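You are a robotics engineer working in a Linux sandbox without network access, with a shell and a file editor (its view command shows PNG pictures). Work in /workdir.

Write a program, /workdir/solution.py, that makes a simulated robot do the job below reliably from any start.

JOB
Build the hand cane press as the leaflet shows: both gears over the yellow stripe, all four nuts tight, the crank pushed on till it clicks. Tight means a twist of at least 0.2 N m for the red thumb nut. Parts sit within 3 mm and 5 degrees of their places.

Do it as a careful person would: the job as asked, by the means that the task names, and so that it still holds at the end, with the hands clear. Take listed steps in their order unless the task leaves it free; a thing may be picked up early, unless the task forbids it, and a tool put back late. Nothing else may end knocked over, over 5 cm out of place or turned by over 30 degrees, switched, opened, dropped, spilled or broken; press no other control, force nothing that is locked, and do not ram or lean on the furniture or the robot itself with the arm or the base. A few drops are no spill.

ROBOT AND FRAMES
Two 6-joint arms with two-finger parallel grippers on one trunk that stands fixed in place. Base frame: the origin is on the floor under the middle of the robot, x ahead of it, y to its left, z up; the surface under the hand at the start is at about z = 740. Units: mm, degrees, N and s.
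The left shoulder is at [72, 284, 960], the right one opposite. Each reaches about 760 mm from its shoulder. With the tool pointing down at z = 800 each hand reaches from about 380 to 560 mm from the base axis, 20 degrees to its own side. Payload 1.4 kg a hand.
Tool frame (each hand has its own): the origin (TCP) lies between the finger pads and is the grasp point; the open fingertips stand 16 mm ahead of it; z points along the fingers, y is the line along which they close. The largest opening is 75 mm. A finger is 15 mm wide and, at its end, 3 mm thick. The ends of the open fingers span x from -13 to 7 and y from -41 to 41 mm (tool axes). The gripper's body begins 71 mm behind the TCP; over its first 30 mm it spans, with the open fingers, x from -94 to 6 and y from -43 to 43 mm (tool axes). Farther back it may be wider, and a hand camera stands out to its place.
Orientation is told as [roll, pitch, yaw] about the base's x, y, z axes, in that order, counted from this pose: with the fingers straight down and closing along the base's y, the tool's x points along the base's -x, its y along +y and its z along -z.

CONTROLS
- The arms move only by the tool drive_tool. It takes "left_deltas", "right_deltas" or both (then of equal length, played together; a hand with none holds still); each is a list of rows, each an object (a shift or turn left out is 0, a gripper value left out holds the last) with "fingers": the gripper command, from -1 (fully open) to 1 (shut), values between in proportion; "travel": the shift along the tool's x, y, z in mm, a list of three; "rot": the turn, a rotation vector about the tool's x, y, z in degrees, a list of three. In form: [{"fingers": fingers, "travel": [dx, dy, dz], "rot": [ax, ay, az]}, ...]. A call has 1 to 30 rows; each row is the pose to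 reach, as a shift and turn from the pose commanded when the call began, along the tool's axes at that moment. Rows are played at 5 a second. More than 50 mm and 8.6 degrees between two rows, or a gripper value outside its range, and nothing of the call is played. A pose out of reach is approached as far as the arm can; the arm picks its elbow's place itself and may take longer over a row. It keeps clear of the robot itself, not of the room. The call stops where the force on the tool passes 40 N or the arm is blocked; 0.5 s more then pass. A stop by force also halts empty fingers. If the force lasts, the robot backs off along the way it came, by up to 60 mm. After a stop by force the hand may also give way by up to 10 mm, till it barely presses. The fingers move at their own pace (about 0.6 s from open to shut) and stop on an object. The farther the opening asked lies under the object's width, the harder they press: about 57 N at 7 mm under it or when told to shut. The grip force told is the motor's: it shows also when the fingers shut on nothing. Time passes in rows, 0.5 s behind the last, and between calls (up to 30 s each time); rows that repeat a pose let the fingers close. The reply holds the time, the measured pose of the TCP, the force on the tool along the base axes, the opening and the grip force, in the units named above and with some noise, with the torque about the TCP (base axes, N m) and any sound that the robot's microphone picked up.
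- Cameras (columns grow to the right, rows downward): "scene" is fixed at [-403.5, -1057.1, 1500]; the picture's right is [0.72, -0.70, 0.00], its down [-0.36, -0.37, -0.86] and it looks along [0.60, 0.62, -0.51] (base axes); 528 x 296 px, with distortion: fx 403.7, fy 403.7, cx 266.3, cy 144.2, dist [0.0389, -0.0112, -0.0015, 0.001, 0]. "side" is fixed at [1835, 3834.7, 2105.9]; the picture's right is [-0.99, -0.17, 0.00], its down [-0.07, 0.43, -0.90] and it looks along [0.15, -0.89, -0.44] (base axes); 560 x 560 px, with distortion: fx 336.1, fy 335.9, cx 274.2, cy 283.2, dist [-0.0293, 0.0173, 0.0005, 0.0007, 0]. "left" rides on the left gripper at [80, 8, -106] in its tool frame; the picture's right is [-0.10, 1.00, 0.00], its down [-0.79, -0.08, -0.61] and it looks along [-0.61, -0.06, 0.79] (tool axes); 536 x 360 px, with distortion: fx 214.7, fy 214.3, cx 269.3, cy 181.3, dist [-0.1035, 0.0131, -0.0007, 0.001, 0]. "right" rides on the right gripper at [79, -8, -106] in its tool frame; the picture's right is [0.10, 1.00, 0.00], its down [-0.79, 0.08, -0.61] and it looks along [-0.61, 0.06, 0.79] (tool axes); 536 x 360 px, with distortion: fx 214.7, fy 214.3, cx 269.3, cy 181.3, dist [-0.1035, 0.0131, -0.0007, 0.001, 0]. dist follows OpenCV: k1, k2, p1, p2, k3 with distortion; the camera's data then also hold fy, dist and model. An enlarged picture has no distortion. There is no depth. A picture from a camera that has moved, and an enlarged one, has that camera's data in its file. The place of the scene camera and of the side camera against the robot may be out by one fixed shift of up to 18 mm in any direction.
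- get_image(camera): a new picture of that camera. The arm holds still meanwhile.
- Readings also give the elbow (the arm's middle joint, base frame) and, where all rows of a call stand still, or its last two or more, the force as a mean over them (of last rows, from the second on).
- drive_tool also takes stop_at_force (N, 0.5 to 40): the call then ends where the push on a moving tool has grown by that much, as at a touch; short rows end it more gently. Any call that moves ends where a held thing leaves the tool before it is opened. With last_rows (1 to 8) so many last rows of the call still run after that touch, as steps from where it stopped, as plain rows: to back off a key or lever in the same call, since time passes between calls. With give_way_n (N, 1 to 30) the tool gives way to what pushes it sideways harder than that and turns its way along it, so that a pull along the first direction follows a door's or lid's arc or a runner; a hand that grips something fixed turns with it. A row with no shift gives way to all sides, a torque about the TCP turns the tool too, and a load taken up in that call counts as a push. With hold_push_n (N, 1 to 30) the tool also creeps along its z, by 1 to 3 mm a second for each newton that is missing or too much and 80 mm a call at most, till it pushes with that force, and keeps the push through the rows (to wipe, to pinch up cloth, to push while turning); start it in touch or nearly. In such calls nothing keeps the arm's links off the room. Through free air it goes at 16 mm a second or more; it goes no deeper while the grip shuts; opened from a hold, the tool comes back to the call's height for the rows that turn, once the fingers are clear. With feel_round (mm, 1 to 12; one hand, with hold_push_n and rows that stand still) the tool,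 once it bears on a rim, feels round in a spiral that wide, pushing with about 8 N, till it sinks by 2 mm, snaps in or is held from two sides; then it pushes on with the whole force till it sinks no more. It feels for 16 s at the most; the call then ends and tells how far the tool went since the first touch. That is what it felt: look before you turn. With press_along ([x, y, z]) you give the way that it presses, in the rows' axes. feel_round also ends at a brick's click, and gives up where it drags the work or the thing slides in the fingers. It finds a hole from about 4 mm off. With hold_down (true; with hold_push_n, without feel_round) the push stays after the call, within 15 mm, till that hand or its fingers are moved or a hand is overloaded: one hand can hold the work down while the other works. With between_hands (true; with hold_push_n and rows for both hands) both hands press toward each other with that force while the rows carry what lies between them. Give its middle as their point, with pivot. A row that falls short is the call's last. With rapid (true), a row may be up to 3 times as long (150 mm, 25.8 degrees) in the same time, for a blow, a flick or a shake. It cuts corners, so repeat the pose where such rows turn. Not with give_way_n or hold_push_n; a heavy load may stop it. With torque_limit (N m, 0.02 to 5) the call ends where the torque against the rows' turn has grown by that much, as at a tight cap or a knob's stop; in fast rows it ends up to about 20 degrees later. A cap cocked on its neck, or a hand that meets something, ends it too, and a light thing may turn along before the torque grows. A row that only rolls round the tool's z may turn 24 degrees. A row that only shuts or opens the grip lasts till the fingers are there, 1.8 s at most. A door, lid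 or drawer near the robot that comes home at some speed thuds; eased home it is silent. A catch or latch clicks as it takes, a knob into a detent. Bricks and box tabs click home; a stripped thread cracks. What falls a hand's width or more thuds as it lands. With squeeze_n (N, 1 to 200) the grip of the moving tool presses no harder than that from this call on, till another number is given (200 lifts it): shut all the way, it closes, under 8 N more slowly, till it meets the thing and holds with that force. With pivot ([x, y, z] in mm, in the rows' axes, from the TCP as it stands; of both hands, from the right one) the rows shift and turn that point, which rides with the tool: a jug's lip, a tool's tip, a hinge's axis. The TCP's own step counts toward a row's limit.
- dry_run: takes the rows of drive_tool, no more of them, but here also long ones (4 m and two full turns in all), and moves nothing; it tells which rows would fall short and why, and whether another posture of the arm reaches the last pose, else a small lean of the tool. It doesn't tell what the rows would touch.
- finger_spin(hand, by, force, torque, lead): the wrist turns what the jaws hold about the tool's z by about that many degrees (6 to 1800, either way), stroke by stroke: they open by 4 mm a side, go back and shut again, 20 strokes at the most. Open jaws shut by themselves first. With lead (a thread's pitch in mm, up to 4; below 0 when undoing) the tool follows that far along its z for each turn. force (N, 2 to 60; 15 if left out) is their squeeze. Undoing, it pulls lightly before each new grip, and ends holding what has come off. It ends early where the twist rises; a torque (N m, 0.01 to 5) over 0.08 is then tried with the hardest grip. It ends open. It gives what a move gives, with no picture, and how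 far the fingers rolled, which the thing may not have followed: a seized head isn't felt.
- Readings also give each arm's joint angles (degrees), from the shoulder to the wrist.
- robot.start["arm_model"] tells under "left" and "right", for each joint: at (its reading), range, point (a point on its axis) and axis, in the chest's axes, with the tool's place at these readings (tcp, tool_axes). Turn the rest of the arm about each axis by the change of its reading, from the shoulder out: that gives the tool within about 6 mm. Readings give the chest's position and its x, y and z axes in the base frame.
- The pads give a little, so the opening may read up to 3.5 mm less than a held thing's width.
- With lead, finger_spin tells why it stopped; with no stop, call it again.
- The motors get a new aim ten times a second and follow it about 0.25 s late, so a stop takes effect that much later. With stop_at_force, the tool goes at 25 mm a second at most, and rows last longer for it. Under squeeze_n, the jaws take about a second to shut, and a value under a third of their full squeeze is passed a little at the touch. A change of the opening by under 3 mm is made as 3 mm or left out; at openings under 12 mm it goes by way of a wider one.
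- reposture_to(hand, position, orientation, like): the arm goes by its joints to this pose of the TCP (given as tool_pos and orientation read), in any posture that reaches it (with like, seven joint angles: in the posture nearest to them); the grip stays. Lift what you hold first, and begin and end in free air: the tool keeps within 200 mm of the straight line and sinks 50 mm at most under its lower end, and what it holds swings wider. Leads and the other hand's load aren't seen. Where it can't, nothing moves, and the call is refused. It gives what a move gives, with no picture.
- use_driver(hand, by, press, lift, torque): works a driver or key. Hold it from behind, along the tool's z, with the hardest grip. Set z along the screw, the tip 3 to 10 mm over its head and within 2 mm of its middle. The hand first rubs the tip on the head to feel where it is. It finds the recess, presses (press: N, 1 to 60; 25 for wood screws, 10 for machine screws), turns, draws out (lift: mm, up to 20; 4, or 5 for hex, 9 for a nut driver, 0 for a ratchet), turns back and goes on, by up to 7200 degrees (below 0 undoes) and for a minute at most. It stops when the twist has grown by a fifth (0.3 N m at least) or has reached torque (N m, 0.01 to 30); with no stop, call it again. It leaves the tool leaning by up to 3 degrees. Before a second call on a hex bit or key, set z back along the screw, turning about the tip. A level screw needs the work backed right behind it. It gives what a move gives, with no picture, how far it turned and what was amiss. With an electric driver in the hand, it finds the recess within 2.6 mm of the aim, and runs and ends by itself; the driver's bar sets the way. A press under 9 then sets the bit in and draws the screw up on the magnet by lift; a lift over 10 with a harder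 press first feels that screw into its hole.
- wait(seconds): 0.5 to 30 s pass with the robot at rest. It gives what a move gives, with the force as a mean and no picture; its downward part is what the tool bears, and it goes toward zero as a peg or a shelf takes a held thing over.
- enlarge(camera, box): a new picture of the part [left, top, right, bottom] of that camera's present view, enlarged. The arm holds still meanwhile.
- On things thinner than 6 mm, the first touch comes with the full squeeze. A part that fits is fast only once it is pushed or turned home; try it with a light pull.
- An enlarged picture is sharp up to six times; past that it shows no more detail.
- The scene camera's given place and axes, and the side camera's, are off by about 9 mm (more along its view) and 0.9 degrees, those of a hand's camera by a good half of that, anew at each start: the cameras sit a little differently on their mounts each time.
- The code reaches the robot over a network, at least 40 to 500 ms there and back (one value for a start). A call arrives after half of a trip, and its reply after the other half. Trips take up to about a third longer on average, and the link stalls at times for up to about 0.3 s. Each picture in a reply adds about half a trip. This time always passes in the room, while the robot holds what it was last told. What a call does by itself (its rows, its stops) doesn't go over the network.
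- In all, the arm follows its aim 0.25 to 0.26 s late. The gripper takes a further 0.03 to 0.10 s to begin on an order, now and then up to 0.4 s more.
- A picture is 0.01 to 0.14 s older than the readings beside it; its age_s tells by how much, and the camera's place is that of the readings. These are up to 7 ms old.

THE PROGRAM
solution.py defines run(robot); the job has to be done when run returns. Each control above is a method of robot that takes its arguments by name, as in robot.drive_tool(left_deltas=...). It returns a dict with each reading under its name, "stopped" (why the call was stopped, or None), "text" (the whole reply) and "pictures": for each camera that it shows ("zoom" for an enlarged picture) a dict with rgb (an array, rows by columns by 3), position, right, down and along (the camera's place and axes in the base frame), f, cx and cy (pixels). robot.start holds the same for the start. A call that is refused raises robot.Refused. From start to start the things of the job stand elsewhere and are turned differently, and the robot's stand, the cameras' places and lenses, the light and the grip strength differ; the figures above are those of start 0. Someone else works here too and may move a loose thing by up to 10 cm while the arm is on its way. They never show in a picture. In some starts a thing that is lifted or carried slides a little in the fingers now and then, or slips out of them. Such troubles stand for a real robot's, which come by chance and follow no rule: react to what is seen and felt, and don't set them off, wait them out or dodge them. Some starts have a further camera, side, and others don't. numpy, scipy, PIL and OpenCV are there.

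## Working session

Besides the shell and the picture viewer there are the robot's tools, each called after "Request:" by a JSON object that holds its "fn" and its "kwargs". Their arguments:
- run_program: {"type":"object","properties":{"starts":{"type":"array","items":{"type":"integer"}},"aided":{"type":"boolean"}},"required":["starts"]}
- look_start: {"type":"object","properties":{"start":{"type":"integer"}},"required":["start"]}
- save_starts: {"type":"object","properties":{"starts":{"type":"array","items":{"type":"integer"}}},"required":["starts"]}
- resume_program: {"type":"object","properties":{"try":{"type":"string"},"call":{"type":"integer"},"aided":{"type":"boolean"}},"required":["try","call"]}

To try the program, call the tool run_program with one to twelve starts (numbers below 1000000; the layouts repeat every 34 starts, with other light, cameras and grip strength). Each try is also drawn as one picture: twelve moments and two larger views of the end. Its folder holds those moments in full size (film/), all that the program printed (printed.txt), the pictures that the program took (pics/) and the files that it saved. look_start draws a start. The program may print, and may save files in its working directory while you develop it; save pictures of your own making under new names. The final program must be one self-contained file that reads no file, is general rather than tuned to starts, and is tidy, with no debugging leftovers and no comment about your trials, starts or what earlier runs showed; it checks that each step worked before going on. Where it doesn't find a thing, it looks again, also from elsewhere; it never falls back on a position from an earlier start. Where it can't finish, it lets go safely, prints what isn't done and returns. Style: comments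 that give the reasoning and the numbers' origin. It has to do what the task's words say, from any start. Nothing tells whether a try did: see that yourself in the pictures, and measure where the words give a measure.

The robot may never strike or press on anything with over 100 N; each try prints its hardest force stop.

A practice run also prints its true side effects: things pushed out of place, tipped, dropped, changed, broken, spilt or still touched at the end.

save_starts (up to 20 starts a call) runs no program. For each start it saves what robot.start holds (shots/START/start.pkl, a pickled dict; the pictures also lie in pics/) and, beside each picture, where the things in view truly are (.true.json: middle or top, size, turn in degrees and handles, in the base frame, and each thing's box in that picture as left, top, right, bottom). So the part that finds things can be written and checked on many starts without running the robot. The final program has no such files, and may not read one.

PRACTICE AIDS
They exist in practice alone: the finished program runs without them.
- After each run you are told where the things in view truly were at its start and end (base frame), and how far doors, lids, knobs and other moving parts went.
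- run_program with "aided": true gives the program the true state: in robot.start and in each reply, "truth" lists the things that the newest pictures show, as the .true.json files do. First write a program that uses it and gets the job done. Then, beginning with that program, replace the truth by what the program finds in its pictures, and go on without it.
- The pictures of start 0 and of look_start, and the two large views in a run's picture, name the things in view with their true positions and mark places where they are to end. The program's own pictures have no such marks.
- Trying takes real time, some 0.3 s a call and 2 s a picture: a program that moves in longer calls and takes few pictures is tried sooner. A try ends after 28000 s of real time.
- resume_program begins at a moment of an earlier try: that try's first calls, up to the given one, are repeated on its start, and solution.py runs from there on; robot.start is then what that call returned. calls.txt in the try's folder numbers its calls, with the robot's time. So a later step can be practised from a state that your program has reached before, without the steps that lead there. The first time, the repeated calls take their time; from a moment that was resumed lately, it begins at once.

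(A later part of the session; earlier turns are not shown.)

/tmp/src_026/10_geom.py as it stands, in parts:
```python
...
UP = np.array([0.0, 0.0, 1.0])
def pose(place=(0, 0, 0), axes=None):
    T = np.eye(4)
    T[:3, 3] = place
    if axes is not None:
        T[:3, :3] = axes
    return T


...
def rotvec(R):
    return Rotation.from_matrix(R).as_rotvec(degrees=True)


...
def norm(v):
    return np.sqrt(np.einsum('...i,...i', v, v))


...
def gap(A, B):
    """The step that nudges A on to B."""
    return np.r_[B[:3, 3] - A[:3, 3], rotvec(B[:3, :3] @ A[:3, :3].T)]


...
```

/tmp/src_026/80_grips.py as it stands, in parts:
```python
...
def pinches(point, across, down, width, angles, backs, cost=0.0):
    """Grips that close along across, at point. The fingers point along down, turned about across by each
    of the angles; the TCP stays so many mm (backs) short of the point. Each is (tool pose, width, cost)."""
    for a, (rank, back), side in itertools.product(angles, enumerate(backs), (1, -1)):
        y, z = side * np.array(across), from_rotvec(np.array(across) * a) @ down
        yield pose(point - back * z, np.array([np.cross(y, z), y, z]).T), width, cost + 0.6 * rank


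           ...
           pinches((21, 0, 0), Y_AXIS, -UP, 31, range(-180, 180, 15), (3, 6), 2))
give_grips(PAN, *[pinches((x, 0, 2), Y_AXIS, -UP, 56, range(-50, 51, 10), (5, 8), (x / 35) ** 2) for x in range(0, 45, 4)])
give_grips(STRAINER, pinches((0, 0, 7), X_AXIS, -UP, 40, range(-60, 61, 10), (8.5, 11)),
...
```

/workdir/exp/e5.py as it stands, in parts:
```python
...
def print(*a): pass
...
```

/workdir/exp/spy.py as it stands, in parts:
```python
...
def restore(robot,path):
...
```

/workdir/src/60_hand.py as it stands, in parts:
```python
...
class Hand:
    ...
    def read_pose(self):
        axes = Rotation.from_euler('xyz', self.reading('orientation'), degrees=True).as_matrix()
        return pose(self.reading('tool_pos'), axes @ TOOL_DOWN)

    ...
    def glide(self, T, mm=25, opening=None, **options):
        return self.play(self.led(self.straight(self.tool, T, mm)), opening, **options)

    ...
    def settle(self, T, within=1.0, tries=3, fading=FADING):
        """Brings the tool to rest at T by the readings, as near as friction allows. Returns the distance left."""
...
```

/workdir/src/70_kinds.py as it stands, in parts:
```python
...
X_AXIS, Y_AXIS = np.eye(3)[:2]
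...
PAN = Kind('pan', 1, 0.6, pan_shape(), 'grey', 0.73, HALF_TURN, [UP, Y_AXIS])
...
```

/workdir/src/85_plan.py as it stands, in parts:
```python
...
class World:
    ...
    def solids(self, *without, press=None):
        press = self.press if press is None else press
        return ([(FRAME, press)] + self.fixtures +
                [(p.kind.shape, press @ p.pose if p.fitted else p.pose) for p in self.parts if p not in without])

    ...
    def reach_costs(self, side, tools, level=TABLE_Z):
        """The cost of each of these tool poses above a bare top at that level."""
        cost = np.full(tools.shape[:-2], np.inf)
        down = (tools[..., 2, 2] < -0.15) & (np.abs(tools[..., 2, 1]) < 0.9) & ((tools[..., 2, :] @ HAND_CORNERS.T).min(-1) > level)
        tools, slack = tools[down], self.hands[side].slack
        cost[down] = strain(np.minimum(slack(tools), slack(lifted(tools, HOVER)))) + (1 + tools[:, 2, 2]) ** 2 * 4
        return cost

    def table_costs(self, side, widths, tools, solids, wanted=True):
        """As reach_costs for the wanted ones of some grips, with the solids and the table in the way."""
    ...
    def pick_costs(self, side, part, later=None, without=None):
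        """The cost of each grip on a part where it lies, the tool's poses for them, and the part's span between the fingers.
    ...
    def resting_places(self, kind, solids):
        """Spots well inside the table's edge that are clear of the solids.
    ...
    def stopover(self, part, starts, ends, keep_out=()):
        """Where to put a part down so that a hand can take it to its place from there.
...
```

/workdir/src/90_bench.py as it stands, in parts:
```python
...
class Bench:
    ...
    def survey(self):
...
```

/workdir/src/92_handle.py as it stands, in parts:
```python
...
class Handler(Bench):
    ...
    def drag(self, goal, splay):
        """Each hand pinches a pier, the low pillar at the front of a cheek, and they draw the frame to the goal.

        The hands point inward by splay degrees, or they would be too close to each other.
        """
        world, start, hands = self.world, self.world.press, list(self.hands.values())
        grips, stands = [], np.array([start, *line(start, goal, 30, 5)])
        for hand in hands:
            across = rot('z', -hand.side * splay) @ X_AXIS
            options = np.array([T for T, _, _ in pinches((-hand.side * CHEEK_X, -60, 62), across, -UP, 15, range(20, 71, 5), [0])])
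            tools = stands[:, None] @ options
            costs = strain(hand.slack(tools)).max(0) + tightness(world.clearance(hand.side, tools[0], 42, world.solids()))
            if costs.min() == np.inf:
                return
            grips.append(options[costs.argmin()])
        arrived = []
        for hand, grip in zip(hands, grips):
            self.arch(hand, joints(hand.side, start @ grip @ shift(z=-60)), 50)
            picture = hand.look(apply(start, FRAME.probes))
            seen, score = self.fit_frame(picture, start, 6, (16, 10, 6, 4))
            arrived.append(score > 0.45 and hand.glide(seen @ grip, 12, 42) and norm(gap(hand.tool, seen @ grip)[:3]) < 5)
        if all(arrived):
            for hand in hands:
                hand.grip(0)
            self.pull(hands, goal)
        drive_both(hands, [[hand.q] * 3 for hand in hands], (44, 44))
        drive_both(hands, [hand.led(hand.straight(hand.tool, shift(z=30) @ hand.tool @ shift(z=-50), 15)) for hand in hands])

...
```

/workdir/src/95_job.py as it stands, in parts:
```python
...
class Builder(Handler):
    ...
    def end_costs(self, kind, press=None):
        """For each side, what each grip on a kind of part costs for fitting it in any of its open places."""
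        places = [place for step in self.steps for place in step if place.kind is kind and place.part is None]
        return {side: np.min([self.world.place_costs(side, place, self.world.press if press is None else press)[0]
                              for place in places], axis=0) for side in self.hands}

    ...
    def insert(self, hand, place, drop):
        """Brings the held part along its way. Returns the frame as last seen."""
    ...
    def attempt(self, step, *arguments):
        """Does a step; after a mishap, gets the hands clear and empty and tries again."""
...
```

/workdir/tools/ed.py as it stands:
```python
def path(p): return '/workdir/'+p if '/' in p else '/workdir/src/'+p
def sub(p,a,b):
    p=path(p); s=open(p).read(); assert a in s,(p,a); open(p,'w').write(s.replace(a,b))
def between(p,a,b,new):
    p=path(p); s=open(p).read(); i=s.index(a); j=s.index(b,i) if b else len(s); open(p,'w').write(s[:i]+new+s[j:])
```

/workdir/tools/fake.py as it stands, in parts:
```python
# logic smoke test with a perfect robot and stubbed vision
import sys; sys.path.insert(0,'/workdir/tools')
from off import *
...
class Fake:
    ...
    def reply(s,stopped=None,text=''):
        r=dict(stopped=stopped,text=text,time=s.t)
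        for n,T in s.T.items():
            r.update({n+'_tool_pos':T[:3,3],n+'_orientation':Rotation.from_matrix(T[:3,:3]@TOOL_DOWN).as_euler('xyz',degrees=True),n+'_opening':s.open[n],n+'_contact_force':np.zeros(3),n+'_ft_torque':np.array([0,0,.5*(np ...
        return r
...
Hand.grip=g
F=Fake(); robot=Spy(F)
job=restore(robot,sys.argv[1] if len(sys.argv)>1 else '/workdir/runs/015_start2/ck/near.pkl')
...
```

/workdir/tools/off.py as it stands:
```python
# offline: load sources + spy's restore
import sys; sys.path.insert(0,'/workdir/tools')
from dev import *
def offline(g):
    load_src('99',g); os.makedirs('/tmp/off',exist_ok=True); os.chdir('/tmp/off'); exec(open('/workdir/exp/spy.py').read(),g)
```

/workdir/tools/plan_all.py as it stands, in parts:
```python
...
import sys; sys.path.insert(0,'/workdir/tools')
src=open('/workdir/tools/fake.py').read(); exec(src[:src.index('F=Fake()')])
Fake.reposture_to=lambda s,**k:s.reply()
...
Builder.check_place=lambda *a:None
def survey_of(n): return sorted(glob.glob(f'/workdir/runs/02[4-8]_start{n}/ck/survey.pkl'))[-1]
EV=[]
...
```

```bash
cd /workdir && python3 - <<'E'
import sys; sys.path.insert(0,'tools')
from ed import *
sub('92_handle.py',"hand.glide(seen @ grip, 12, 42) and norm(gap(hand.tool, seen @ grip)[:3]) < 5)","hand.glide(seen @ grip, 12, 42) and hand.settle(seen @ grip, 4, 2) < 6)")
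E
(python3 tools/plan_all.py 1 2 3 6 8 14 15 > /tmp/p1.txt 2>&1 &) ; python3 tools/plan_all.py 17 19 25 28 30 31 > /tmp/p2.txt 2>&1; sleep 20; cat /tmp/p1.txt /tmp/p2.txt | cut -c1-400
```

```text
1 [428.  35.] white(putr[526,-146]) bridge(c16) nut(stroke150/-35) nut(stroke160/-20) crank([0]) T750 cpu19
2 [431.  87.] black(putr[430,-93]) nut(stroke150/-40) nut(putr[415,-93]) crank(c15 putr[431,-144] [0]) T790 cpu22
3 [432. 132.] near(putl[467,282]) pan(search FAIL no pan could) brass(putr[497,-108]) white(putr[512,-123]) black(putr[437,-33]) bridge(c15 putr[452,-108]) nut(stroke150/-25) crank(c13 [60]) T839 cpu23
6 [430. 109.] brass(putr[604,42]) black(putr[429,-71]) bridge(putr[504,-83]) nut(stroke150/-20) nut(c13) crank(c19 putr[463,-54] c14 [90]) T809 cpu21
8 [429.  40.] brass(putr[554,-200]) bridge(c23) nut(stroke150/-35) nut(stroke165/-15) feed(putl[479,280]) crank(c18 putr[421,-152] [90]) T786 cpu21
14 [430.  -4.] white(c14) nut(stroke150/-25) nut(stroke155/-30) crank(c15 [90]) T751 cpu18
15 [457.  -2.] near(putl[424,433]) bridge(c25) nut(stroke150/-35) nut(stroke150/-35) crank(c25 [60]) T757 cpu20
17 [429. -22.] near(putl[530,263]) brass(putr[574,-112]) nut(stroke160/-25) nut(stroke145/-30) crank(c15 [90]) T772 cpu21
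19 [431.  48.] nut(stroke145/-40) nut(putr[443,-176]) crank(putr[422,-131] [90]) T781 cpu22
25 [427. 137.] near(putr[640,-157]) white(putr[604,82]) black(putr[397,-43]) nut(stroke155/-25) nut(putr[397,-43]) crank(putr[476,-98] c14 [90]) T809 cpu23
28 [430. 189.] near(putr[569,-231]) black(putr[375,24]) nut(putr[405,-6]) crank(c14 putr[438,-100] [0]) T770 cpu22
30 [431.  90.] near(putl[451,525]) nut(stroke150/-35) nut(putr[406,-90]) crank(putr[430,-149] [0]) T805 cpu21
31 [431.  -5.] white(c14) nut(stroke155/-25) nut(stroke165/-25) crank([0]) T725 cpu17
```

```bash
cd /workdir && cat > /tmp/dbg_pan.py <<'E'
import sys; sys.path.insert(0,'/workdir/tools')
src=open('/workdir/tools/fake.py').read(); exec(src[:src.index('F=Fake()')])
Fake.reposture_to=lambda s,**k:s.reply()
Builder.view_frame=lambda *a:True
def survey_of(n): return sorted(glob.glob(f'/workdir/runs/02[4-8]_start{n}/ck/survey.pkl'))[-1]
for n in sys.argv[1:]:
    F=Fake(); job=restore(Spy(F),survey_of(n))
    for h in job.hands.values(): F.T[h.name]=h.read_pose(); h.bias[:]=0
    w=job.world
    pan=[p for p in w.parts if p.kind is PAN][0]
    for stage in (0,1):
        ends=job.end_costs(PAN)
        print(n,stage,'press',w.press[:2,3].round(),'pan',pan.pose[:3,3].round(),rotvec(pan.pose[:3,:3]).round(),'x',pan.pose[:3,0].round(2))
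        for side in (1,-1):
            c=w.pick_costs(side,pan)[0]
            print('   side',side,'pick',round(c.min(),1),(c<np.inf).sum(),'reach',round(w.reach_costs(side,pan.pose@PAN.grips).min(),1),'end',round(ends[side].min(),1),(ends[side].min(1)<np.inf).sum())
        print('   near',[(p.kind.name,(p.middle-pan.middle)[:2].round().tolist()) for p in w.parts if p is not pan and norm(p.middle-pan.middle)<130])
        if not stage: job.attempt(job.draw_near,job.end_costs)
E
python3 /tmp/dbg_pan.py 3 5 9 2>&1 | cut -c1-260 | head -40; sed -n 1,107p src/40_models.py
```

```text
3 0 press [602. 132.] pan [715. 408. 762.] [  1.   1. 101.] x [-0.2  1.   0. ]
   side 1 pick inf 0 reach inf end inf 0
   side -1 pick inf 0 reach inf end inf 0
   near [('long roller', [-108.0, -22.0])]
3 1 press [432. 132.] pan [715. 408. 762.] [  1.   1. 101.] x [-0.2  1.   0. ]
   side 1 pick inf 0 reach inf end 1.1 4
   side -1 pick inf 0 reach inf end inf 0
   near [('long roller', [-108.0, -22.0])]
5 0 press [606.  44.] pan [696. 322. 762.] [ -0.   1. 101.] x [-0.2  1.  -0. ]
   side 1 pick inf 0 reach inf end inf 0
   side -1 pick inf 0 reach inf end inf 0
   near [('short roller', [-102.0, -10.0])]
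5 1 press [431.  45.] pan [696. 322. 762.] [ -0.   1. 101.] x [-0.2  1.  -0. ]
   side 1 pick inf 0 reach inf end 1.1 4
   side -1 pick inf 0 reach inf end 3.1 4
   near [('short roller', [-102.0, -10.0])]
9 0 press [603.  54.] pan [680. 330. 764.] [ -3.  -2. 101.] x [-0.2  1.  -0. ]
   side 1 pick inf 0 reach inf end inf 0
   side -1 pick inf 0 reach inf end inf 0
   near [('short roller', [-98.0, -8.0])]
9 1 press [428.  51.] pan [680. 330. 764.] [ -3.  -2. 101.] x [-0.2  1.  -0. ]
   side 1 pick inf 0 reach inf end 1.1 4
   side -1 pick inf 0 reach inf end 3.5 4
   near [('short roller', [-98.0, -8.0])]
# ----------------------------------------------------------------------------
# The kit. Sizes were measured in enlarged pictures of the parts.
# Press axes: origin under the middle of the base, x along the rollers to the
# crank, y away from the feed side, z up. Each part's axes are those of the
# press when it is in its place, with the origin in its middle.
# ----------------------------------------------------------------------------
TABLE_Z = 740.0
BOARD = 8.0           # thickness of the two boards that the parts lie on
CRADLE = 4.7          # a roller's cradles hold its gear this high above the board
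CHEEK_X = 64.0        # middle of a cheek
STUD_Y, STUD_TOP, POST_TOP = 30.0, 181.5, 153.0
PIN_Y, PIN_TOP, PIER_TOP = -59.2, 103.7, 86.9
FLOOR_TOP, WALL_TOP = 14.4, 43.5


def face_circle(axis, place, radius, middle, facing, sides=16):
    return prism(axis, [place], circle(radius, middle, sides)), np.eye(3)['xyz'.index(axis)] * facing


def frame_shape():
    x = (CHEEK_X - 7.7, CHEEK_X + 7.7)
    post = prism('x', x, [(16.3, WALL_TOP), (41.7, WALL_TOP), (41.7, POST_TOP), (20.3, POST_TOP), (16.3, POST_TOP - 4)])
    stud = lathe('z', [(POST_TOP, 3.7), (STUD_TOP - 0.7, 3.7), (STUD_TOP, 3.2)], (CHEEK_X, STUD_Y), 16)
    pin = lathe('z', [(PIER_TOP, 3.7), (PIN_TOP - 3.9, 3.7), (PIN_TOP, 2)], (CHEEK_X, PIN_Y), 16)
    wall = prism('x', x, [(-71.9, FLOOR_TOP), (72.4, FLOOR_TOP), (57.8, WALL_TOP), (-71.9, WALL_TOP)])
    pier = box(x, (-71.9, -41.7), (WALL_TOP, PIER_TOP))
    gusset = prism('x', x, [(41.7, WALL_TOP), (57.8, WALL_TOP), (41.7, 88.9)])
    cheek = mirrored([post, stud], 'y') + [pin, wall, pier, gusset]
    rails = mirrored([box((-30.4, 30.4), (28.2, 34), (FLOOR_TOP, 16.8))], 'y')
    stripe = prism('z', [FLOOR_TOP], [(-96.2, -75), (-77.6, -75), (-77.6, 75), (-96.2, 75)])
    shape = Shape(mirrored(cheek, 'x') + rails + [box((-99.3, 99.3), (-77.5, 77.5), (2.3, FLOOR_TOP))], [(stripe, UP)], 3.0)
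    x, y, z = shape.points.T
    shape.plain = (z < np.where(y < -50, PIER_TOP, POST_TOP) + 0.1) & (x > -75)      # not steel, not the stripe
    return shape


def block_shape(half, saddle_up, saddle_down):
    """A web between the posts with a flange on each face, and half-round saddles for the shafts."""
    a = np.radians([0, 22.5, 45, 67.5, 90])
    ys, depths = [*(7.5 * np.sin(a)), 15.3], [*(7.5 * np.cos(a)), 0]
    slices = [prism('x', (-12.6, 12.6), [(ys[k], z) for k in (i, i + 1) for z in
                                        (half - saddle_up * depths[k], saddle_down * depths[k] - half)])
              for i in range(5)]
    return Shape(mirrored(slices + mirrored([box((8.7, 12.6), (15.3, 19.9), (-half, half))], 'x'), 'y'), pitch=1.0)


def bridge_shape():
    """Its long edges say nothing of where it ends, so the holes get many samples."""
    holes = [face_circle('z', 6.8 * s, 5, (0, STUD_Y * t), s, 40) for s in (1, -1) for t in (1, -1)]
    return Shape([box((-11, 11), (-43.9, 43.9), (-6.8, 6.8))], holes, 2.2, shiny=True)


def nut_shape():
    """A red body with twelve ribs on a brass boss. Its distance is told from its size, so the ribs count."""
    rib = np.array([(12.2, -3.27), (13.5, 0), (12.2, 3.27)])
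    ribs = [prism('z', (-4, 8), np.vstack([rib, -rib])) @ rot('z', a) for a in range(0, 180, 30)]
    shape = Shape(ribs + [lathe('z', [(-8, 7.8), (-4, 7.8)], sides=24)], [face_circle('z', 8 * s, 4.1, (0, 0), s) for s in (1, -1)], 1.0)
    shape.plain = shape.points[:, 2] > -4.1
    shape.sharp &= np.abs(shape.tangents[:, 2]) < 0.5      # the ribs are shaded as if round
    return shape


def feed_shape():
    holes = [face_circle('z', z, 5, (CHEEK_X * t, 0), s) for s, z in ((1, -7.4), (-1, -12)) for t in (1, -1)]
    fins = mirrored([box((18.1, 23.8), (-15.3, 15.3), (-7.4, 11.3))], 'x')
    return Shape([box((-74, 74), (-15.3, 15.3), (-12, -7.4))] + fins, holes, 1.5)


def pan_shape():
    def wall(low, high):
        return np.array([(*p, -13.3) for p in low] + [(*p, 13.3) for p in high])
    side = wall(itertools.product((-52.8, 52.8), (26.2, 27.3)), itertools.product((-54, 54), (27.3, 28.4)))
    end = wall(itertools.product((51.7, 52.8), (-27.3, 27.3)), itertools.product((52.9, 54), (-28.4, 28.4)))
    return Shape(mirrored([side], 'y') + mirrored([end], 'x') + [box((-52.8, 52.8), (-27.3, 27.3), (-13.3, -12))], pitch=1.5, shiny=True)


def strainer_shape():
    feet = mirrored(mirrored([box((38, 42), (14, 18), (-10.5, -3.5))], 'x'), 'y')
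    return Shape([box((-49, 49), (-24, 24), (-3.5, -2)), box((-20, 20), (-1.5, 1.5), (-2, 10.6))] + feet, pitch=1.5)


def roller_shape(end):
    """The gear's teeth and the body's flutes show as smooth outlines of about these radii."""
    return Shape([lathe('x', [(-92, 27.3), (-80, 27.3)], sides=32), lathe('x', [(-50.3, 24.3), (50.3, 24.3)], sides=32),
                  lathe('x', [(-94, 6.7), (end - 1, 6.7), (end, 6)], sides=16)])


def crank_shape():
    """The origin is the mouth of the socket; the arm hangs down."""
    end = (0, -73.3)
    return Shape([lathe('x', [(0, 11.7), (1, 12.7), (23.3, 12.7), (24.3, 11.7)], sides=24),
                  box((1.6, 7.3), (-7.8, 7.8), (end[1], 0)), lathe('x', [(1.3, 10.2), (8.2, 10.2)], end),
                  lathe('x', [(8.2, 7.8), (22, 10.2), (56.2, 10.2), (58.9, 6)], end)],
                 [face_circle('x', 0, 8.4, (0, 0), -1)], 1.5)


# One finger in tool axes, from its inner face: z, lowest x, highest x, thickness at these two, set-back.
FINGER = np.array([(13.3, -5.1, 6.1, 1.0, 2.5, 0), (3.7, -14.2, 6.2, 1.1, 4.2, 0), (-13.7, -28.4, 6.7, 5.5, 7.2, 0.7),
                   (-32.7, -44.1, 7.2, 12.1, 14.7, 1.8), (-50.7, -64.5, 6.3, 21.5, 23.4, 1.5), (-64.7, -95, 6.9, 25.6, 28, 0.9)])


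def finger_pieces(opening):
    cuts = [np.array([(lo, back, z), (hi, back, z), (hi, t_hi, z), (lo, t_lo, z)]) + (0, opening / 2, 0)
            for z, lo, hi, t_lo, t_hi, back in FINGER]
    return [np.vstack(cuts[i:i + 2]) for i in range(len(cuts) - 1)]
```

```bash
cd /workdir && python3 - <<'E'
import sys; sys.path.insert(0,'tools')
from ed import *
sub('80_grips.py',"(x / 35) ** 2) for x in range(0, 45, 4)])","(x / 35) ** 2) for x in range(0, 45, 4)],\n           pinches((53.3, 0, 6), X_AXIS, -UP, 1.1, range(-60, 61, 10), (6, 9), 3))")
E
(python3 tools/plan_all.py 3 5 20 21 22 23 24 > /tmp/p1.txt 2>&1 &) ; python3 tools/plan_all.py 9 26 27 29 32 33 18 > /tmp/p2.txt 2>&1; sleep 15; cat /tmp/p1.txt /tmp/p2.txt | cut -c1-400; cat exp/o.py exp/r1.py; cat exp/spy.py | head -120
```

```text
3 [432. 132.] near(putl[467,282]) pan(putl[647,87] putl[647,87] putl[647,87] putl[647,87] putl[647,87] putl[647,87] putl[647,87] putl[647,87] putl[647,87] putl[647,87] FAIL no pan could) brass(putr[497,-108]) white(putr[512,-123]) black(putr[437,-33]) bridge(c15 putr[452,-108]) nut(stroke150/-25) crank(c13 [60]) T943 cpu29
5 [431.  45.] near(putr[589,-376]) pan(putl[636,74] putl[636,74] putl[636,74] putl[636,74] putl[636,74] putl[636,74] putl[636,74] putl[636,74] putl[636,74] putl[636,74] FAIL no pan could) white(putr[530,-136]) nut(stroke150/-40) nut(c20 putr[425,-225]) feed(c18) crank([0]) T900 cpu32
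20 [428. 136.] near(putl[407,286] putr[581,-323]) long(FAIL no long roll) nut(stroke155/-20) nut(putr[405,-45]) feed(FAIL no feed plat) crank(putr[487,-143] c14 [90]) T787 cpu21
21 [430. 201.] near(putl[278,106]) white(putr[573,-246]) feed(putl[401,-10]) crank(putr[448,9] c14 [90]) T760 cpu21
22 [428.  76.] near(putl[333,239]) nut(stroke145/-35) nut(FAIL no nut could) crank(c14 [90]) T759 cpu19
23 [430.  25.] near(putl[335,185]) nut(stroke150/-35) crank([0]) T757 cpu19
9 [428.  51.] near(c15 putl[435,216]) pan(putl[384,485]) white(putr[604,9]) nut(stroke150/-40) crank([60]) T791 cpu23
26 [428.  19.] near(putl[345,182]) nut(stroke150/-30) nut(stroke150/-20) crank(putr[367,-203] [90]) T758 cpu20
27 [428. 128.] pan(putl[336,542]) nut(stroke155/-35) crank([60]) T705 cpu18
29 [432. 142.] brass(putr[420,-23]) nut(stroke160/-20) crank([0]) T715 cpu18
32 [430.  36.] black(c13) nut(stroke150/-25) nut(stroke170/-20) crank(putr[401,-186] [90]) T760 cpu18
33 [429.  94.] white(c15) nut(stroke145/-30) nut(c13) crank([0]) T700 cpu18
18 [430.  37.] near(putl[552,471]) bridge(c28) nut(stroke150/-35) nut(stroke165/-15) crank(putr[417,-156] [90]) T762 cpu20
ORDER=(0,1,2,3,4,5,6,7,9,10)
@guarded
def run(robot):
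    job=Builder(robot); JOB[:]=[job]
    job.get_bearings(); job.survey(); checkpoint(job,'survey')
    job.attempt(job.draw_near,job.end_costs); checkpoint(job,'near')
    failed=set()
    for n in ORDER:
        step=job.steps[n]
        for m in range(step[0].kind.count):
            if failed & {2,3,4,5} and n in (3,4,5,6,10) or 7 in failed and n==8: continue
            try: job.attempt(job.fit_one,step)
            except Unfinished as e: log('UNFINISHED',e); failed.add(n)
            truth(); checkpoint(job,f's{n}_{m}')
    job.stand_clear()
    job.view_frame(job.hands[-1],60,45,0); truth()
    job.view_frame(job.hands[1],20,50,0); truth()
    print('failed',failed,'doubts',job.doubts)
# ---- development wrapper: logs, overlays, checkpoints ----
import pickle,time,os,functools,traceback,builtins
np.set_printoptions(precision=1,suppress=True,linewidth=200)
LOGF=open('log.txt','w'); os.makedirs('ov',exist_ok=True); os.makedirs('ck',exist_ok=True)
STATE=dict(calls=0,depth=0,pic=None,t=0.)
def log(*a):
    LOGF.write(f"{STATE['calls']:4d} {'  '*STATE['depth']}"+' '.join(f'{x:.2f}' if isinstance(x,(float,np.floating)) else str(x) for x in a)+'\n'); LOGF.flush()
SHAPES={k.name:k.shape for k in [*SOUGHT,LONG]}; SHAPES.update(frame=FRAME,cradles=CRADLES,f0=FINGER_SHAPES[0],f1=FINGER_SHAPES[1],body=BODY_SHAPE)
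NAMED={**{'S'+n:s for n,s in SHAPES.items()},**{'K'+k.name:k for k in [*SOUGHT,LONG]}}
class Spy:
    def __init__(s,r): s.r=r; s.start=r.start
    def __getattr__(s,n):
        f=getattr(s.r,n)
        if n=='Refused': return f
        def g(**k):
            r=f(**k); STATE['calls']+=1; STATE['t']=r.get('time',STATE['t']); STATE['reply']=r
            if r.get('truth'): STATE['truth']=r['truth']
            if STATE['t']>globals().get('LIMIT',1e9): raise KeyboardInterrupt('time')
            t=r['text']; extra=[l for l in t.split('\n') if l.strip() and not l.startswith(('left_','right_','time','chest')) and 'joints allow' not in l and not l.startswith(('stops so far','hardest press','head pan'))]
            if n!='enlarge' and (r['stopped'] or extra): log('!!',n,r['stopped'],' | '.join(extra)[:400])
            return r
        return g
def flush_pic():
    p=STATE['pic']
    if p is None: return
    im=(255*np.clip(p.rgb/255,0,1)**0.8).astype(np.uint8); im=cv2.resize(im,None,fx=2,fy=2,interpolation=cv2.INTER_CUBIC)
    for (S,_),(T,scr) in p.fits.items():
        k,_=S.seen_edges(apply(inv(T),p.eye)); X=apply(T,S.points[k]); X=X[p.shows(X,scr)]
        for a,b in (p.project(X)[0]*2+.5).round().astype(int): cv2.circle(im,(int(a),int(b)),1,(255,0,255) if S is FRAME else (0,255,255),-1)
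    cv2.imwrite(f'ov/{p.n:04d}.jpg',im[::-1,::-1,::-1],[1,88]); STATE['pic']=None
_look,_fit,_like=Hand.look,fit,likeness
def look_(s,*a,**k):
    flush_pic(); p=_look(s,*a,**k); p.n=STATE['calls']; p.fits={}; STATE['pic']=p
    d=dict(STATE['reply']['pictures']['zoom']); d['rgb']=cv2.imencode('.png',d['rgb'])[1]
    pickle.dump(dict(pic=d,camera=p.camera,tool=s.tool,opening=s.opening,gains=s.gains.copy(),side=s.side,held=s.held if s.part else None,kind=s.part.kind.name if s.part else None,
        press=JOB[0].world.press if JOB and JOB[0].world else None,where=STATE.get('where')),open(f'ov/{p.n:04d}.pkl','wb'))
    return p
Hand.look=look_
def fit(picture,shape,T,stiffness,reaches,colour=None,screens=(),belief=None,most=400):
    r=_fit(picture,shape,T,stiffness,reaches,colour,screens,belief,most)
    if not STATE.get('quiet') and hasattr(picture,'fits'):
        picture.fits[(shape,tuple(np.round(T[:3,3]/40)))]=(r[0],screens)
        log('fit',[n for n,s in SHAPES.items() if s is shape],r[1],r[2].count,gap(T,r[0]))
    return r
def likeness(picture,kind,T,screens=()):
    r=_like(picture,kind,T,screens)
    if not STATE.get('quiet'): log('likeness',kind.name,*r)
    return r
_best=best_fit
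def best_fit(picture,kind,starts,stiffness,mm,screens=()):
    q=STATE.get('quiet'); STATE['quiet']=True
    try: r=_best(picture,kind,starts,stiffness,mm,screens)
    finally: STATE['quiet']=q
    if not q and hasattr(picture,'fits'):
        key=(kind.shape,tuple(np.round(r[2][:3,3]/40)))
        picture.scores=getattr(picture,'scores',{})
        if r[0]>picture.scores.get(key,-1): picture.scores[key]=r[0]; picture.fits[key]=(r[2],screens)
        log('best',kind.name,r[0],r[1],gap(starts[0],r[2]))
    return r
def _mishap(s,*a):
    Exception.__init__(s,*a); log('MISHAP',*a)
Mishap.__init__=_mishap
def quiet(name):
    f=globals()[name]
    def g(*a,**k):
        q=STATE.get('quiet'); STATE['quiet']=True
        try: r=f(*a,**k)
        finally: STATE['quiet']=q
        if not q and name=='recognise':
            log('recognise',a[1].name,r[0])
            if r[1] is not None: a[0].fits[(a[1].shape,'r')]=(r[1],())
        if name=='find_parts':
            for p in r:
                log('found',p.kind.name,p.middle,'up',p.pose[2,:3])
                for pic in a[0]: pic.fits[(p.kind.shape,id(p))]=(p.pose,())
            for pic in a[0]: STATE['pic']=pic; flush_pic()
        return r
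    globals()[name]=g
for n in ('recognise','find_parts','seek_frame'): quiet(n)
def brief(x):
    if isinstance(x,Hand): return x.name
    if isinstance(x,Part): return f'{x.kind.name}@{x.middle}'
    if isinstance(x,Place): return f'{x.kind.name}>{x.pose[:3,3]}'
    if isinstance(x,np.ndarray): return f'T{x[:3,3]}' if x.shape==(4,4) else str(x) if x.size<8 else '.'
    if isinstance(x,(tuple,list)) and len(x)<5: return '('+','.join(brief(y) for y in x)+')'
    if isinstance(x,(float,np.floating)): return f'{x:.2f}'
    return str(x) if isinstance(x,(int,bool,str,np.integer,np.bool_,type(None))) else '.'
def trace(cls,name):
    f=getattr(cls,name)
    def g(s,*a,**k):
        log(name,*[brief(x) for x in a]); STATE['depth']+=1; w=STATE.get('where'); STATE['where']=name
        try: r=f(s,*a,**k)
        finally: STATE['depth']-=1; STATE['where']=w
        log(name,'->',brief(r)); return r
    setattr(cls,name,g)
def aimed(name):
    f=getattr(Hand,name)
    def g(s,T,*a,**k):
        r=f(s,T,*a,**k); log(s.name,name,T[:3,3],'miss',gap(T,s.tool),'F',s.reading('contact_force'),'open',s.opening); return r
    setattr(Hand,name,g)
for n in ('glide','settle'): aimed(n)
aimed('rattle')
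_grip=Hand.grip
def grip_(s,o,*a,**k):
    T=s.tool; _grip(s,o,*a,**k); log(s.name,'grip',o,'->',s.opening,s.reading('finger_force'),'moved',gap(T,s.tool))
Hand.grip=grip_
_both=drive_both
def drive_both(hands,aims,*a,**k):
    r=_both(hands,aims,*a,**k); log('both',*[f"{h.tool[:3,3]} lag{gap(forward(h.side,q[-1]),h.tool)} F{h.reading('contact_force')}" for h,q in zip(hands,aims)]); return r
_arch=Bench.arch
def arch_(s,h,q,*a):
    r=_arch(s,h,q,*a); log(h.name,'arch',q,'miss',gap(forward(h.side,q),h.tool),'dq',(h.q-q).round(2).tolist()); return r
Bench.arch=arch_
for c in (Bench,Handler,Builder):
    for n,f in list(vars(c).items()):
        if callable(f) and not isinstance(f,staticmethod) and n not in('__init__','arch','travel','viewpoint','sight_frame','balance','relocate','attempt','end_costs','fit_frame','build','left_to_do','check_way'): trace(c,n)
def held_log(name):
    f=getattr(Builder,name)
    def g(s,hand,*a,**k):
        r=None
```

```bash
cd /workdir && cat > /tmp/dbg_pan.py <<'E'
import sys; sys.path.insert(0,'/workdir/tools')
src=open('/workdir/tools/fake.py').read(); exec(src[:src.index('F=Fake()')])
Fake.reposture_to=lambda s,**k:s.reply()
Builder.view_frame=lambda *a:True
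def survey_of(n): return sorted(glob.glob(f'/workdir/runs/02[4-8]_start{n}/ck/survey.pkl'))[-1]
for n in sys.argv[1:]:
    F=Fake(); job=restore(Spy(F),survey_of(n))
    for h in job.hands.values(): F.T[h.name]=h.read_pose(); h.bias[:]=0
    w=job.world
    pan=[p for p in w.parts if p.kind is PAN][0]
    job.attempt(job.draw_near,job.end_costs)
    ends=job.end_costs(PAN)
    for side in ends:
        for i in np.flatnonzero(ends[side].min(1)<np.inf): print(side,i,PAN.grips[i,0,:3,3].round(),PAN.grips[i,0,:3,2].round(2),ends[side][i].round(1))
    starts={s:w.pick_costs(s,pan)[0] for s in ends}
    for side in ends:
        for i in np.flatnonzero(starts[side].min(1)<np.inf): print('start',side,i,PAN.grips[i,0,:3,3].round(),PAN.grips[i,0,:3,2].round(2),starts[side][i].round(1))
    poses,extra=w.resting_places(PAN,w.solids(pan))
    print(poses.shape)
    for s in range(len(poses)):
        row=[]
        for k in range(poses.shape[1]):
            there={side:w.table_costs(side,PAN.widths,poses[s,k]@PAN.grips,w.solids(pan),(starts[side].min(1)<np.inf)|(ends[side].min(1)<np.inf)).min(1) for side in ends}
            a=min((there[sd]+starts[sd].min(1)).min() for sd in ends); b=min((there[sd]+ends[sd].min(1)).min() for sd in ends)
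            row.append((a+b,a,b))
        row=np.array(row)
        print(poses[s,0,:2,3].round(),extra[s,0].round(1),row.min(0).round(),(row<np.inf).sum(0))
    t=time.process_time(); r=w.stopover(pan,starts,ends); print(r[0],r[2][:3,3],time.process_time()-t)
E
python3 /tmp/dbg_pan.py 5 2>&1 | cut -c1-200 | head -60
```

```text
1 431 [40.  0.  7.] [ 0.  0. -1.] [inf 3.7]
1 433 [40.  0. 10.] [ 0.  0. -1.] [inf 3.7]
1 472 [44.  0.  7.] [ 0.  0. -1.] [inf 1.1]
1 474 [44.  0. 10.] [ 0.  0. -1.] [inf 1.1]
-1 431 [40.  0.  7.] [ 0.  0. -1.] [5.3 inf]
-1 433 [40.  0. 10.] [ 0.  0. -1.] [5.4 inf]
-1 472 [44.  0.  7.] [ 0.  0. -1.] [3.1 inf]
-1 474 [44.  0. 10.] [ 0.  0. -1.] [3.2 inf]
start 1 496 [53.  5. 10.] [ 0.  -0.8 -0.6] [3.5 inf]
start 1 497 [53.  7. 12.] [ 0.  -0.8 -0.6] [13.9  inf]
start 1 498 [53.  4. 11.] [ 0.  -0.6 -0.8] [1.7 inf]
start 1 499 [53.  6. 13.] [ 0.  -0.6 -0.8] [1.2 inf]
start 1 522 [53. -4. 11.] [ 0.   0.6 -0.8] [ inf 15.2]
start 1 523 [53. -6. 13.] [ 0.   0.6 -0.8] [ inf 14.6]
start 1 524 [53. -5. 10.] [ 0.   0.8 -0.6] [ inf 14.5]
start 1 525 [53. -7. 12.] [ 0.   0.8 -0.6] [ inf 13.7]
(8, 30, 4, 4)
[636.  14.] 0.9 [inf  2. inf] [0 7 0]
[636.  74.] 1.0 [inf  1. inf] [0 6 0]
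[591. -16.] 5.3 [inf  4. inf] [0 5 0]
[591.  44.] 5.3 [inf  1. inf] [0 5 0]
[591. 104.] 5.5 [inf  1. inf] [0 4 0]
[651. 149.] 31.1 [inf  2. inf] [0 6 0]
[683. 464.] 31.2 [inf  2. inf] [0 5 0]
[682. 404.] 32.6 [inf  2. inf] [0 7 0]
86.0924683217459 [636.   73.7 753.3] 0.2845635210000008
```

```bash
cd /workdir && sed -n 1,75p src/75_find.py; sed -n 1,142p src/20_shape.py | grep -n "def \|self\.[a-z]* =" | head -50
```

```text
# ----------------------------------------------------------------------------
# Recognising parts in a picture
# ----------------------------------------------------------------------------
FAIR_FIT, GOOD_FIT = 0.62, 0.78      # outline likenesses: a wrong fit stays under the first; above the second it can't be bettered


def smoothness(picture, kind, skin):
    """Lowers the likeness of a part of plain steel on a striped patch: a roller's flutes offer edges to any model."""
    if not kind.shape.shiny:
        return 1.0
    u = picture.project(skin)[0][None]
    level = sample(picture.rgb, u) + 25
    return 1 - 0.4 * ramp(np.median(np.hypot(norm(sample(picture.gx, u) / level), norm(sample(picture.gy, u) / level))), 0.08, 0.14)


def likeness(picture, kind, T, screens=()):
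    """How well the picture bears out a part at pose T, from 0 to 1, and the share of it that is in view."""
    edges = Edges(picture, kind.shape, T, 3, kind.colour, screens)
    seen = kind.shape.seen_skin(apply(inv(T), picture.eye), 150)
    skin = apply(T, kind.shape.skin[seen[kind.shape.coloured(seen, T[2, :3])]])
    skin = skin[picture.shows(skin, screens)]
    if edges.count < 20 or len(skin) < 10:
        return 0.0, 0.0
    met = (edges.weight * np.exp(-0.5 * (edges.offset / 1.2) ** 2)).sum(1)
    met = met / (met + 0.1)
    tint = sample(picture.colour(kind.colour), picture.project(skin)[0][None]).mean()
    rim = edges.outline / (edges.outline.sum() + 1)
    around = sample(picture.colour(kind.colour), (edges.u + 5 * edges.n)[None])[0] @ rim
    score = (met.mean() + met @ rim) / 2 * (0.4 + 0.6 * tint) * (1 - 0.3 * ramp(around, 0.25, 0.6))
    return score * smoothness(picture, kind, skin), edges.share


def outline_likeness(picture, kind, T, screens=()):
    """As likeness, for a close look at a part that is expected there: glare or shade may spoil much of its colour."""
    edges = Edges(picture, kind.shape, T, 4, None, screens)
    skin = apply(T, kind.shape.skin[kind.shape.seen_skin(apply(inv(T), picture.eye), 150)])
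    skin = skin[picture.shows(skin, screens)]
    if edges.outline.sum() < 15 or edges.count < 20 or len(skin) < 10:
        return 0.0, 0.0
    # The models are true to about 0.45 mm.
    met = (edges.weight * np.exp(-0.5 * (edges.offset / max(1.2, 0.45 * picture.scale(T[:3, 3]))) ** 2)).sum(1)
    met = met / (met + 0.1)
    tint = sample(picture.colour(kind.colour), picture.project(skin)[0][None]).mean()
    score = (met.mean() + met[edges.outline].mean()) / 2 * (1.2 if kind in ROLLERS else 1)      # teeth make a ragged outline
    return score * ramp(tint, -0.25, 0.35) * smoothness(picture, kind, skin), edges.share


def refine(picture, kind, T, stiffness, mm, screens=(), belief=None):
    """Fits a part whose edges may lie so many mm off in the picture."""
    per_mm = picture.scale(apply(T, kind.shape.middle))
    reaches = np.geomspace(max(mm * per_mm, 4), 3, 3 + (mm * per_mm > 12)).astype(int)
    T = fit(picture, kind.shape, T, stiffness, reaches, kind.colour, screens, belief, 200)[0]
    if kind is NUT and per_mm > 3:      # from near, its ribs show; glare often hides the red of its top
        return max([fit(picture, kind.shape, T @ turn('z', a), stiffness, (8, 5, 3, 3), None, screens) for a in (0, 10, -10)],
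                   key=lambda found: found[1])[0]
    return T


def best_fit(picture, kind, starts, stiffness, mm, screens=()):
    """The best (outline likeness, share in view, pose) that these starting poses lead to, by colour or without it."""
    found = []
    for T in starts:
        per_mm = picture.scale(apply(T, kind.shape.middle))
        plain = fit(picture, kind.shape, T, stiffness, np.geomspace(max(mm * per_mm, 4), 3, 4).astype(int), None, screens, None, 200)[0]
        for other in (refine(picture, kind, T, stiffness, mm, screens), plain):
            found.append((*outline_likeness(picture, kind, other, screens), other))
    return max(found, key=lambda entry: entry[0])


def recognise(picture, kind, pixel, screens=()):
    """The best (likeness, pose) for a part of this kind that lies on the table at about this pixel."""
    shape, best = kind.shape, (0.0, None)
    foot = TABLE_Z + BOARD + (CRADLE if kind in ROLLERS else -2)      # rollers lie in cradles; a few parts are off the boards
    for leaning in (False, True)[:1 + kind.leans]:
        turns = kind.any_way() if leaning else kind.flat
4:def box(x, y, z):
8:def prism(axis, span, outline):
14:def circle(radius, middle=(0, 0), sides=20):
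19:def lathe(axis, profile, middle=(0, 0), sides=20):
24:def mirrored(pieces, axis):
35:    def __init__(self, pieces, marks=(), pitch=2.0, shiny=False):
36:        self.pieces, self.corners = pieces, np.vstack(list(pieces) + [m for m, _ in marks])
37:        self.middle = (self.corners.min(0) + self.corners.max(0)) / 2
38:        self.radius = norm(self.corners - self.middle).max()
50:        self.planes = np.vstack(planes).astype(np.float32)
51:        self.firsts = np.cumsum([0] + [len(p) for p in planes[:-1]])
57:        self.plain = np.ones(len(self.points), bool)      # edges that have the part's own colour
58:        self.probes = box(*zip(self.corners.min(0), self.corners.max(0)))
59:        self.shiny, self.views = shiny, {}
61:    def _sample_edges(self, edges, pitch):
73:        self.ends, self.part = ends[which][free], part[free]
77:        self.sharp = (bend < 0.85) | (bend > 0.9999)
79:    def _sample_surface(self, faces, pitch):
89:    def distance(self, points):
94:    def hides(self, points, eye, grown):
111:    def seen_edges(self, eye, most=None):
122:    def seen_skin(self, eye, most):
128:    def coloured(self, skin, up):
132:    def view(self, direction):
```

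```bash
cd /workdir && grep -n "class Ground" -A62 src/*.py | cut -d- -f2- | cut -c1-190; sed -n 79,93p src/20_shape.py; grep -n "def sample" -A8 src/*.py
```

```text
src/75_find.py:139:class Ground:
140-    """The table top and the two boards as convex outlines in the base's x and y, from their colours."""
141-    CELL = 3.0
142-
143-    def __init__(self, pictures, bench):
144-        self.bench = bench
145-        cells = np.stack(np.meshgrid(np.arange(-570, 570, self.CELL), np.arange(-390, 240, self.CELL), [BOARD / 2]), -1)[:, :, 0]
146-        self.cells = apply(bench, cells)
147-        votes = np.zeros((3,) + cells.shape[:2])
148-        for picture in pictures:
149-            u, depth = picture.project(self.cells)
150-            hidden = np.any([outline_mask(picture, shape, T) for shape, T, _ in picture.screens + [(FRAME, bench, 0)]], axis=0)
151-            weight = picture.inside(u) * (1 - sample(hidden.astype(np.float32), u)) * (300 / np.maximum(depth, 150)) ** 4
152-            votes += weight * np.array([np.ones_like(weight), *[sample(picture.colour(c), u) for c in ('wood', 'board')]])
153-        seen, wood, board = votes
154-        board = self.patches(board > 0.5 * seen + 0.01, 5)
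155-        self.boards = [self.rectangle(self.cells[half]) for half in (board & (cells[..., 0] < 0), board & (cells[..., 0] > 0))
156-                       if half.sum() * self.CELL ** 2 > 100 ** 2]
157-        self.table = cv2.convexHull(self.cells[board | self.patches(wood > 0.5 * seen + 0.01, 11)][:, :2].astype(np.float32))[:, 0]
158-
159-    def patches(self, mask, thinnest):
160-        """A mask without streaks under so many cells wide, and without patches under 60 mm square."""
161-        mask = cv2.morphologyEx(mask.astype(np.uint8), cv2.MORPH_CLOSE, np.ones((3, 3)))
162-        labels, stats = cv2.connectedComponentsWithStats(cv2.morphologyEx(mask, cv2.MORPH_OPEN, np.ones((thinnest,) * 2)))[1:3]
163-        return (labels > 0) & (stats[:, 4] * self.CELL ** 2 > 60 ** 2)[labels]
164-
165-    @staticmethod
166-    def rectangle(points):
167-        """The rectangle round the points along whose sides most of them lie; parts may hide its corners."""
168-        turns = rot('z', np.arange(0, 90, 0.5))[:, :2, :2]
169-        turned = points[::3, :2] @ turns
170-        low, high = turned.min(1), turned.max(1)
171-        k = ((turned < low[:, None] + 10) | (turned > high[:, None] - 10)).sum((1, 2)).argmax()
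172-        return np.array([low[k], (high[k, 0], low[k, 1]), high[k], (low[k, 0], high[k, 1])]) @ turns[k].T
173-
174-    @staticmethod
175-    def within(outline, points):
176-        """How far points lie inside a convex outline, in mm."""
177-        inward = unit((np.roll(outline, -1, axis=0) - outline) @ [[0, 1], [-1, 0]])
178-        inward *= np.sign(np.sum((outline.mean(0) - outline) * inward, axis=1))[:, None]
179-        return (points[..., :2] @ inward.T - np.sum(outline * inward, axis=1)).min(-1)
180-
181-    def on_board(self, points):
182-        return np.max([self.within(b, points) for b in self.boards] + [np.full(points.shape[:-1], -1e3)], axis=0)
183-
184-    def height(self, points):
185-        """The level of what lies beneath; a board's edge is known to a few mm only."""
186-        return TABLE_Z + BOARD * ramp(self.on_board(points), -5, -1)
187-
188-    def beyond(self, points):
189-        """How far points lie behind the far edge of the nearer board, where the leaflet and the wall begin."""
190-        local = apply(inv(self.bench), points)
191-        ends = [apply(inv(self.bench), np.c_[b, np.zeros(4)]) for b in self.boards]
192-        far = [max([e[:, 1].max() for e in ends if s * e[:, 0].mean() > 0] + [80]) for s in (-1, 1)]
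193-        return local[..., 1] - np.where(local[..., 0] < -150, far[0], far[1])
194-
195-    def zone(self, picture):
196-        """The pixels in which a part that lies on the table could show."""
197-        points = picture.on_level(np.dstack(np.indices(picture.size[::-1])[::-1]), TABLE_Z + 15)
198-        return (self.within(self.table, points) > -15) & (self.beyond(points) < 12)
199-
200-
201-def long_end(pictures, T):
    def _sample_surface(self, faces, pitch):
        corners, normals = np.array([f for f, _ in faces]), np.array([n for _, n in faces])
        area = norm(np.cross(corners[:, 1] - corners[:, 0], corners[:, 2] - corners[:, 0])) / 2
        n = int(area.sum() / pitch ** 2) + 1
        which = np.searchsorted(np.cumsum(area), (np.arange(n) + 0.5) * area.sum() / n)
        weights = np.random.default_rng(0).dirichlet([1, 1, 1], n)
        p = np.einsum('nk,nkj->nj', weights, corners[which])
        outer = self.distance(p + 0.3 * normals[which]) > 0.02
        self.skin, self.skin_normals = p[outer], normals[which][outer]

    def distance(self, points):
        """How far points are from the solid (negative inside); errs on the near side at corners."""
        d = np.asarray(points, np.float32) @ self.planes[:, :3].T + self.planes[:, 3]
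        return np.maximum.reduceat(d, self.firsts, axis=-1).min(-1)

src/50_vision.py:31:def sample(image, u):
src/50_vision.py-32-    u = u.astype(np.float32)
src/50_vision.py-33-    return cv2.remap(image, u[..., 0], u[..., 1], cv2.INTER_LINEAR, borderMode=cv2.BORDER_REPLICATE)
src/50_vision.py-34-
src/50_vision.py-35-
src/50_vision.py-36-class Picture:
src/50_vision.py-37-    """An enlarged (so undistorted) picture. camera: its best known pose; screens: what hides the view."""
src/50_vision.py-38-
src/50_vision.py-39-    def __init__(self, data, camera, screens, gains):
```

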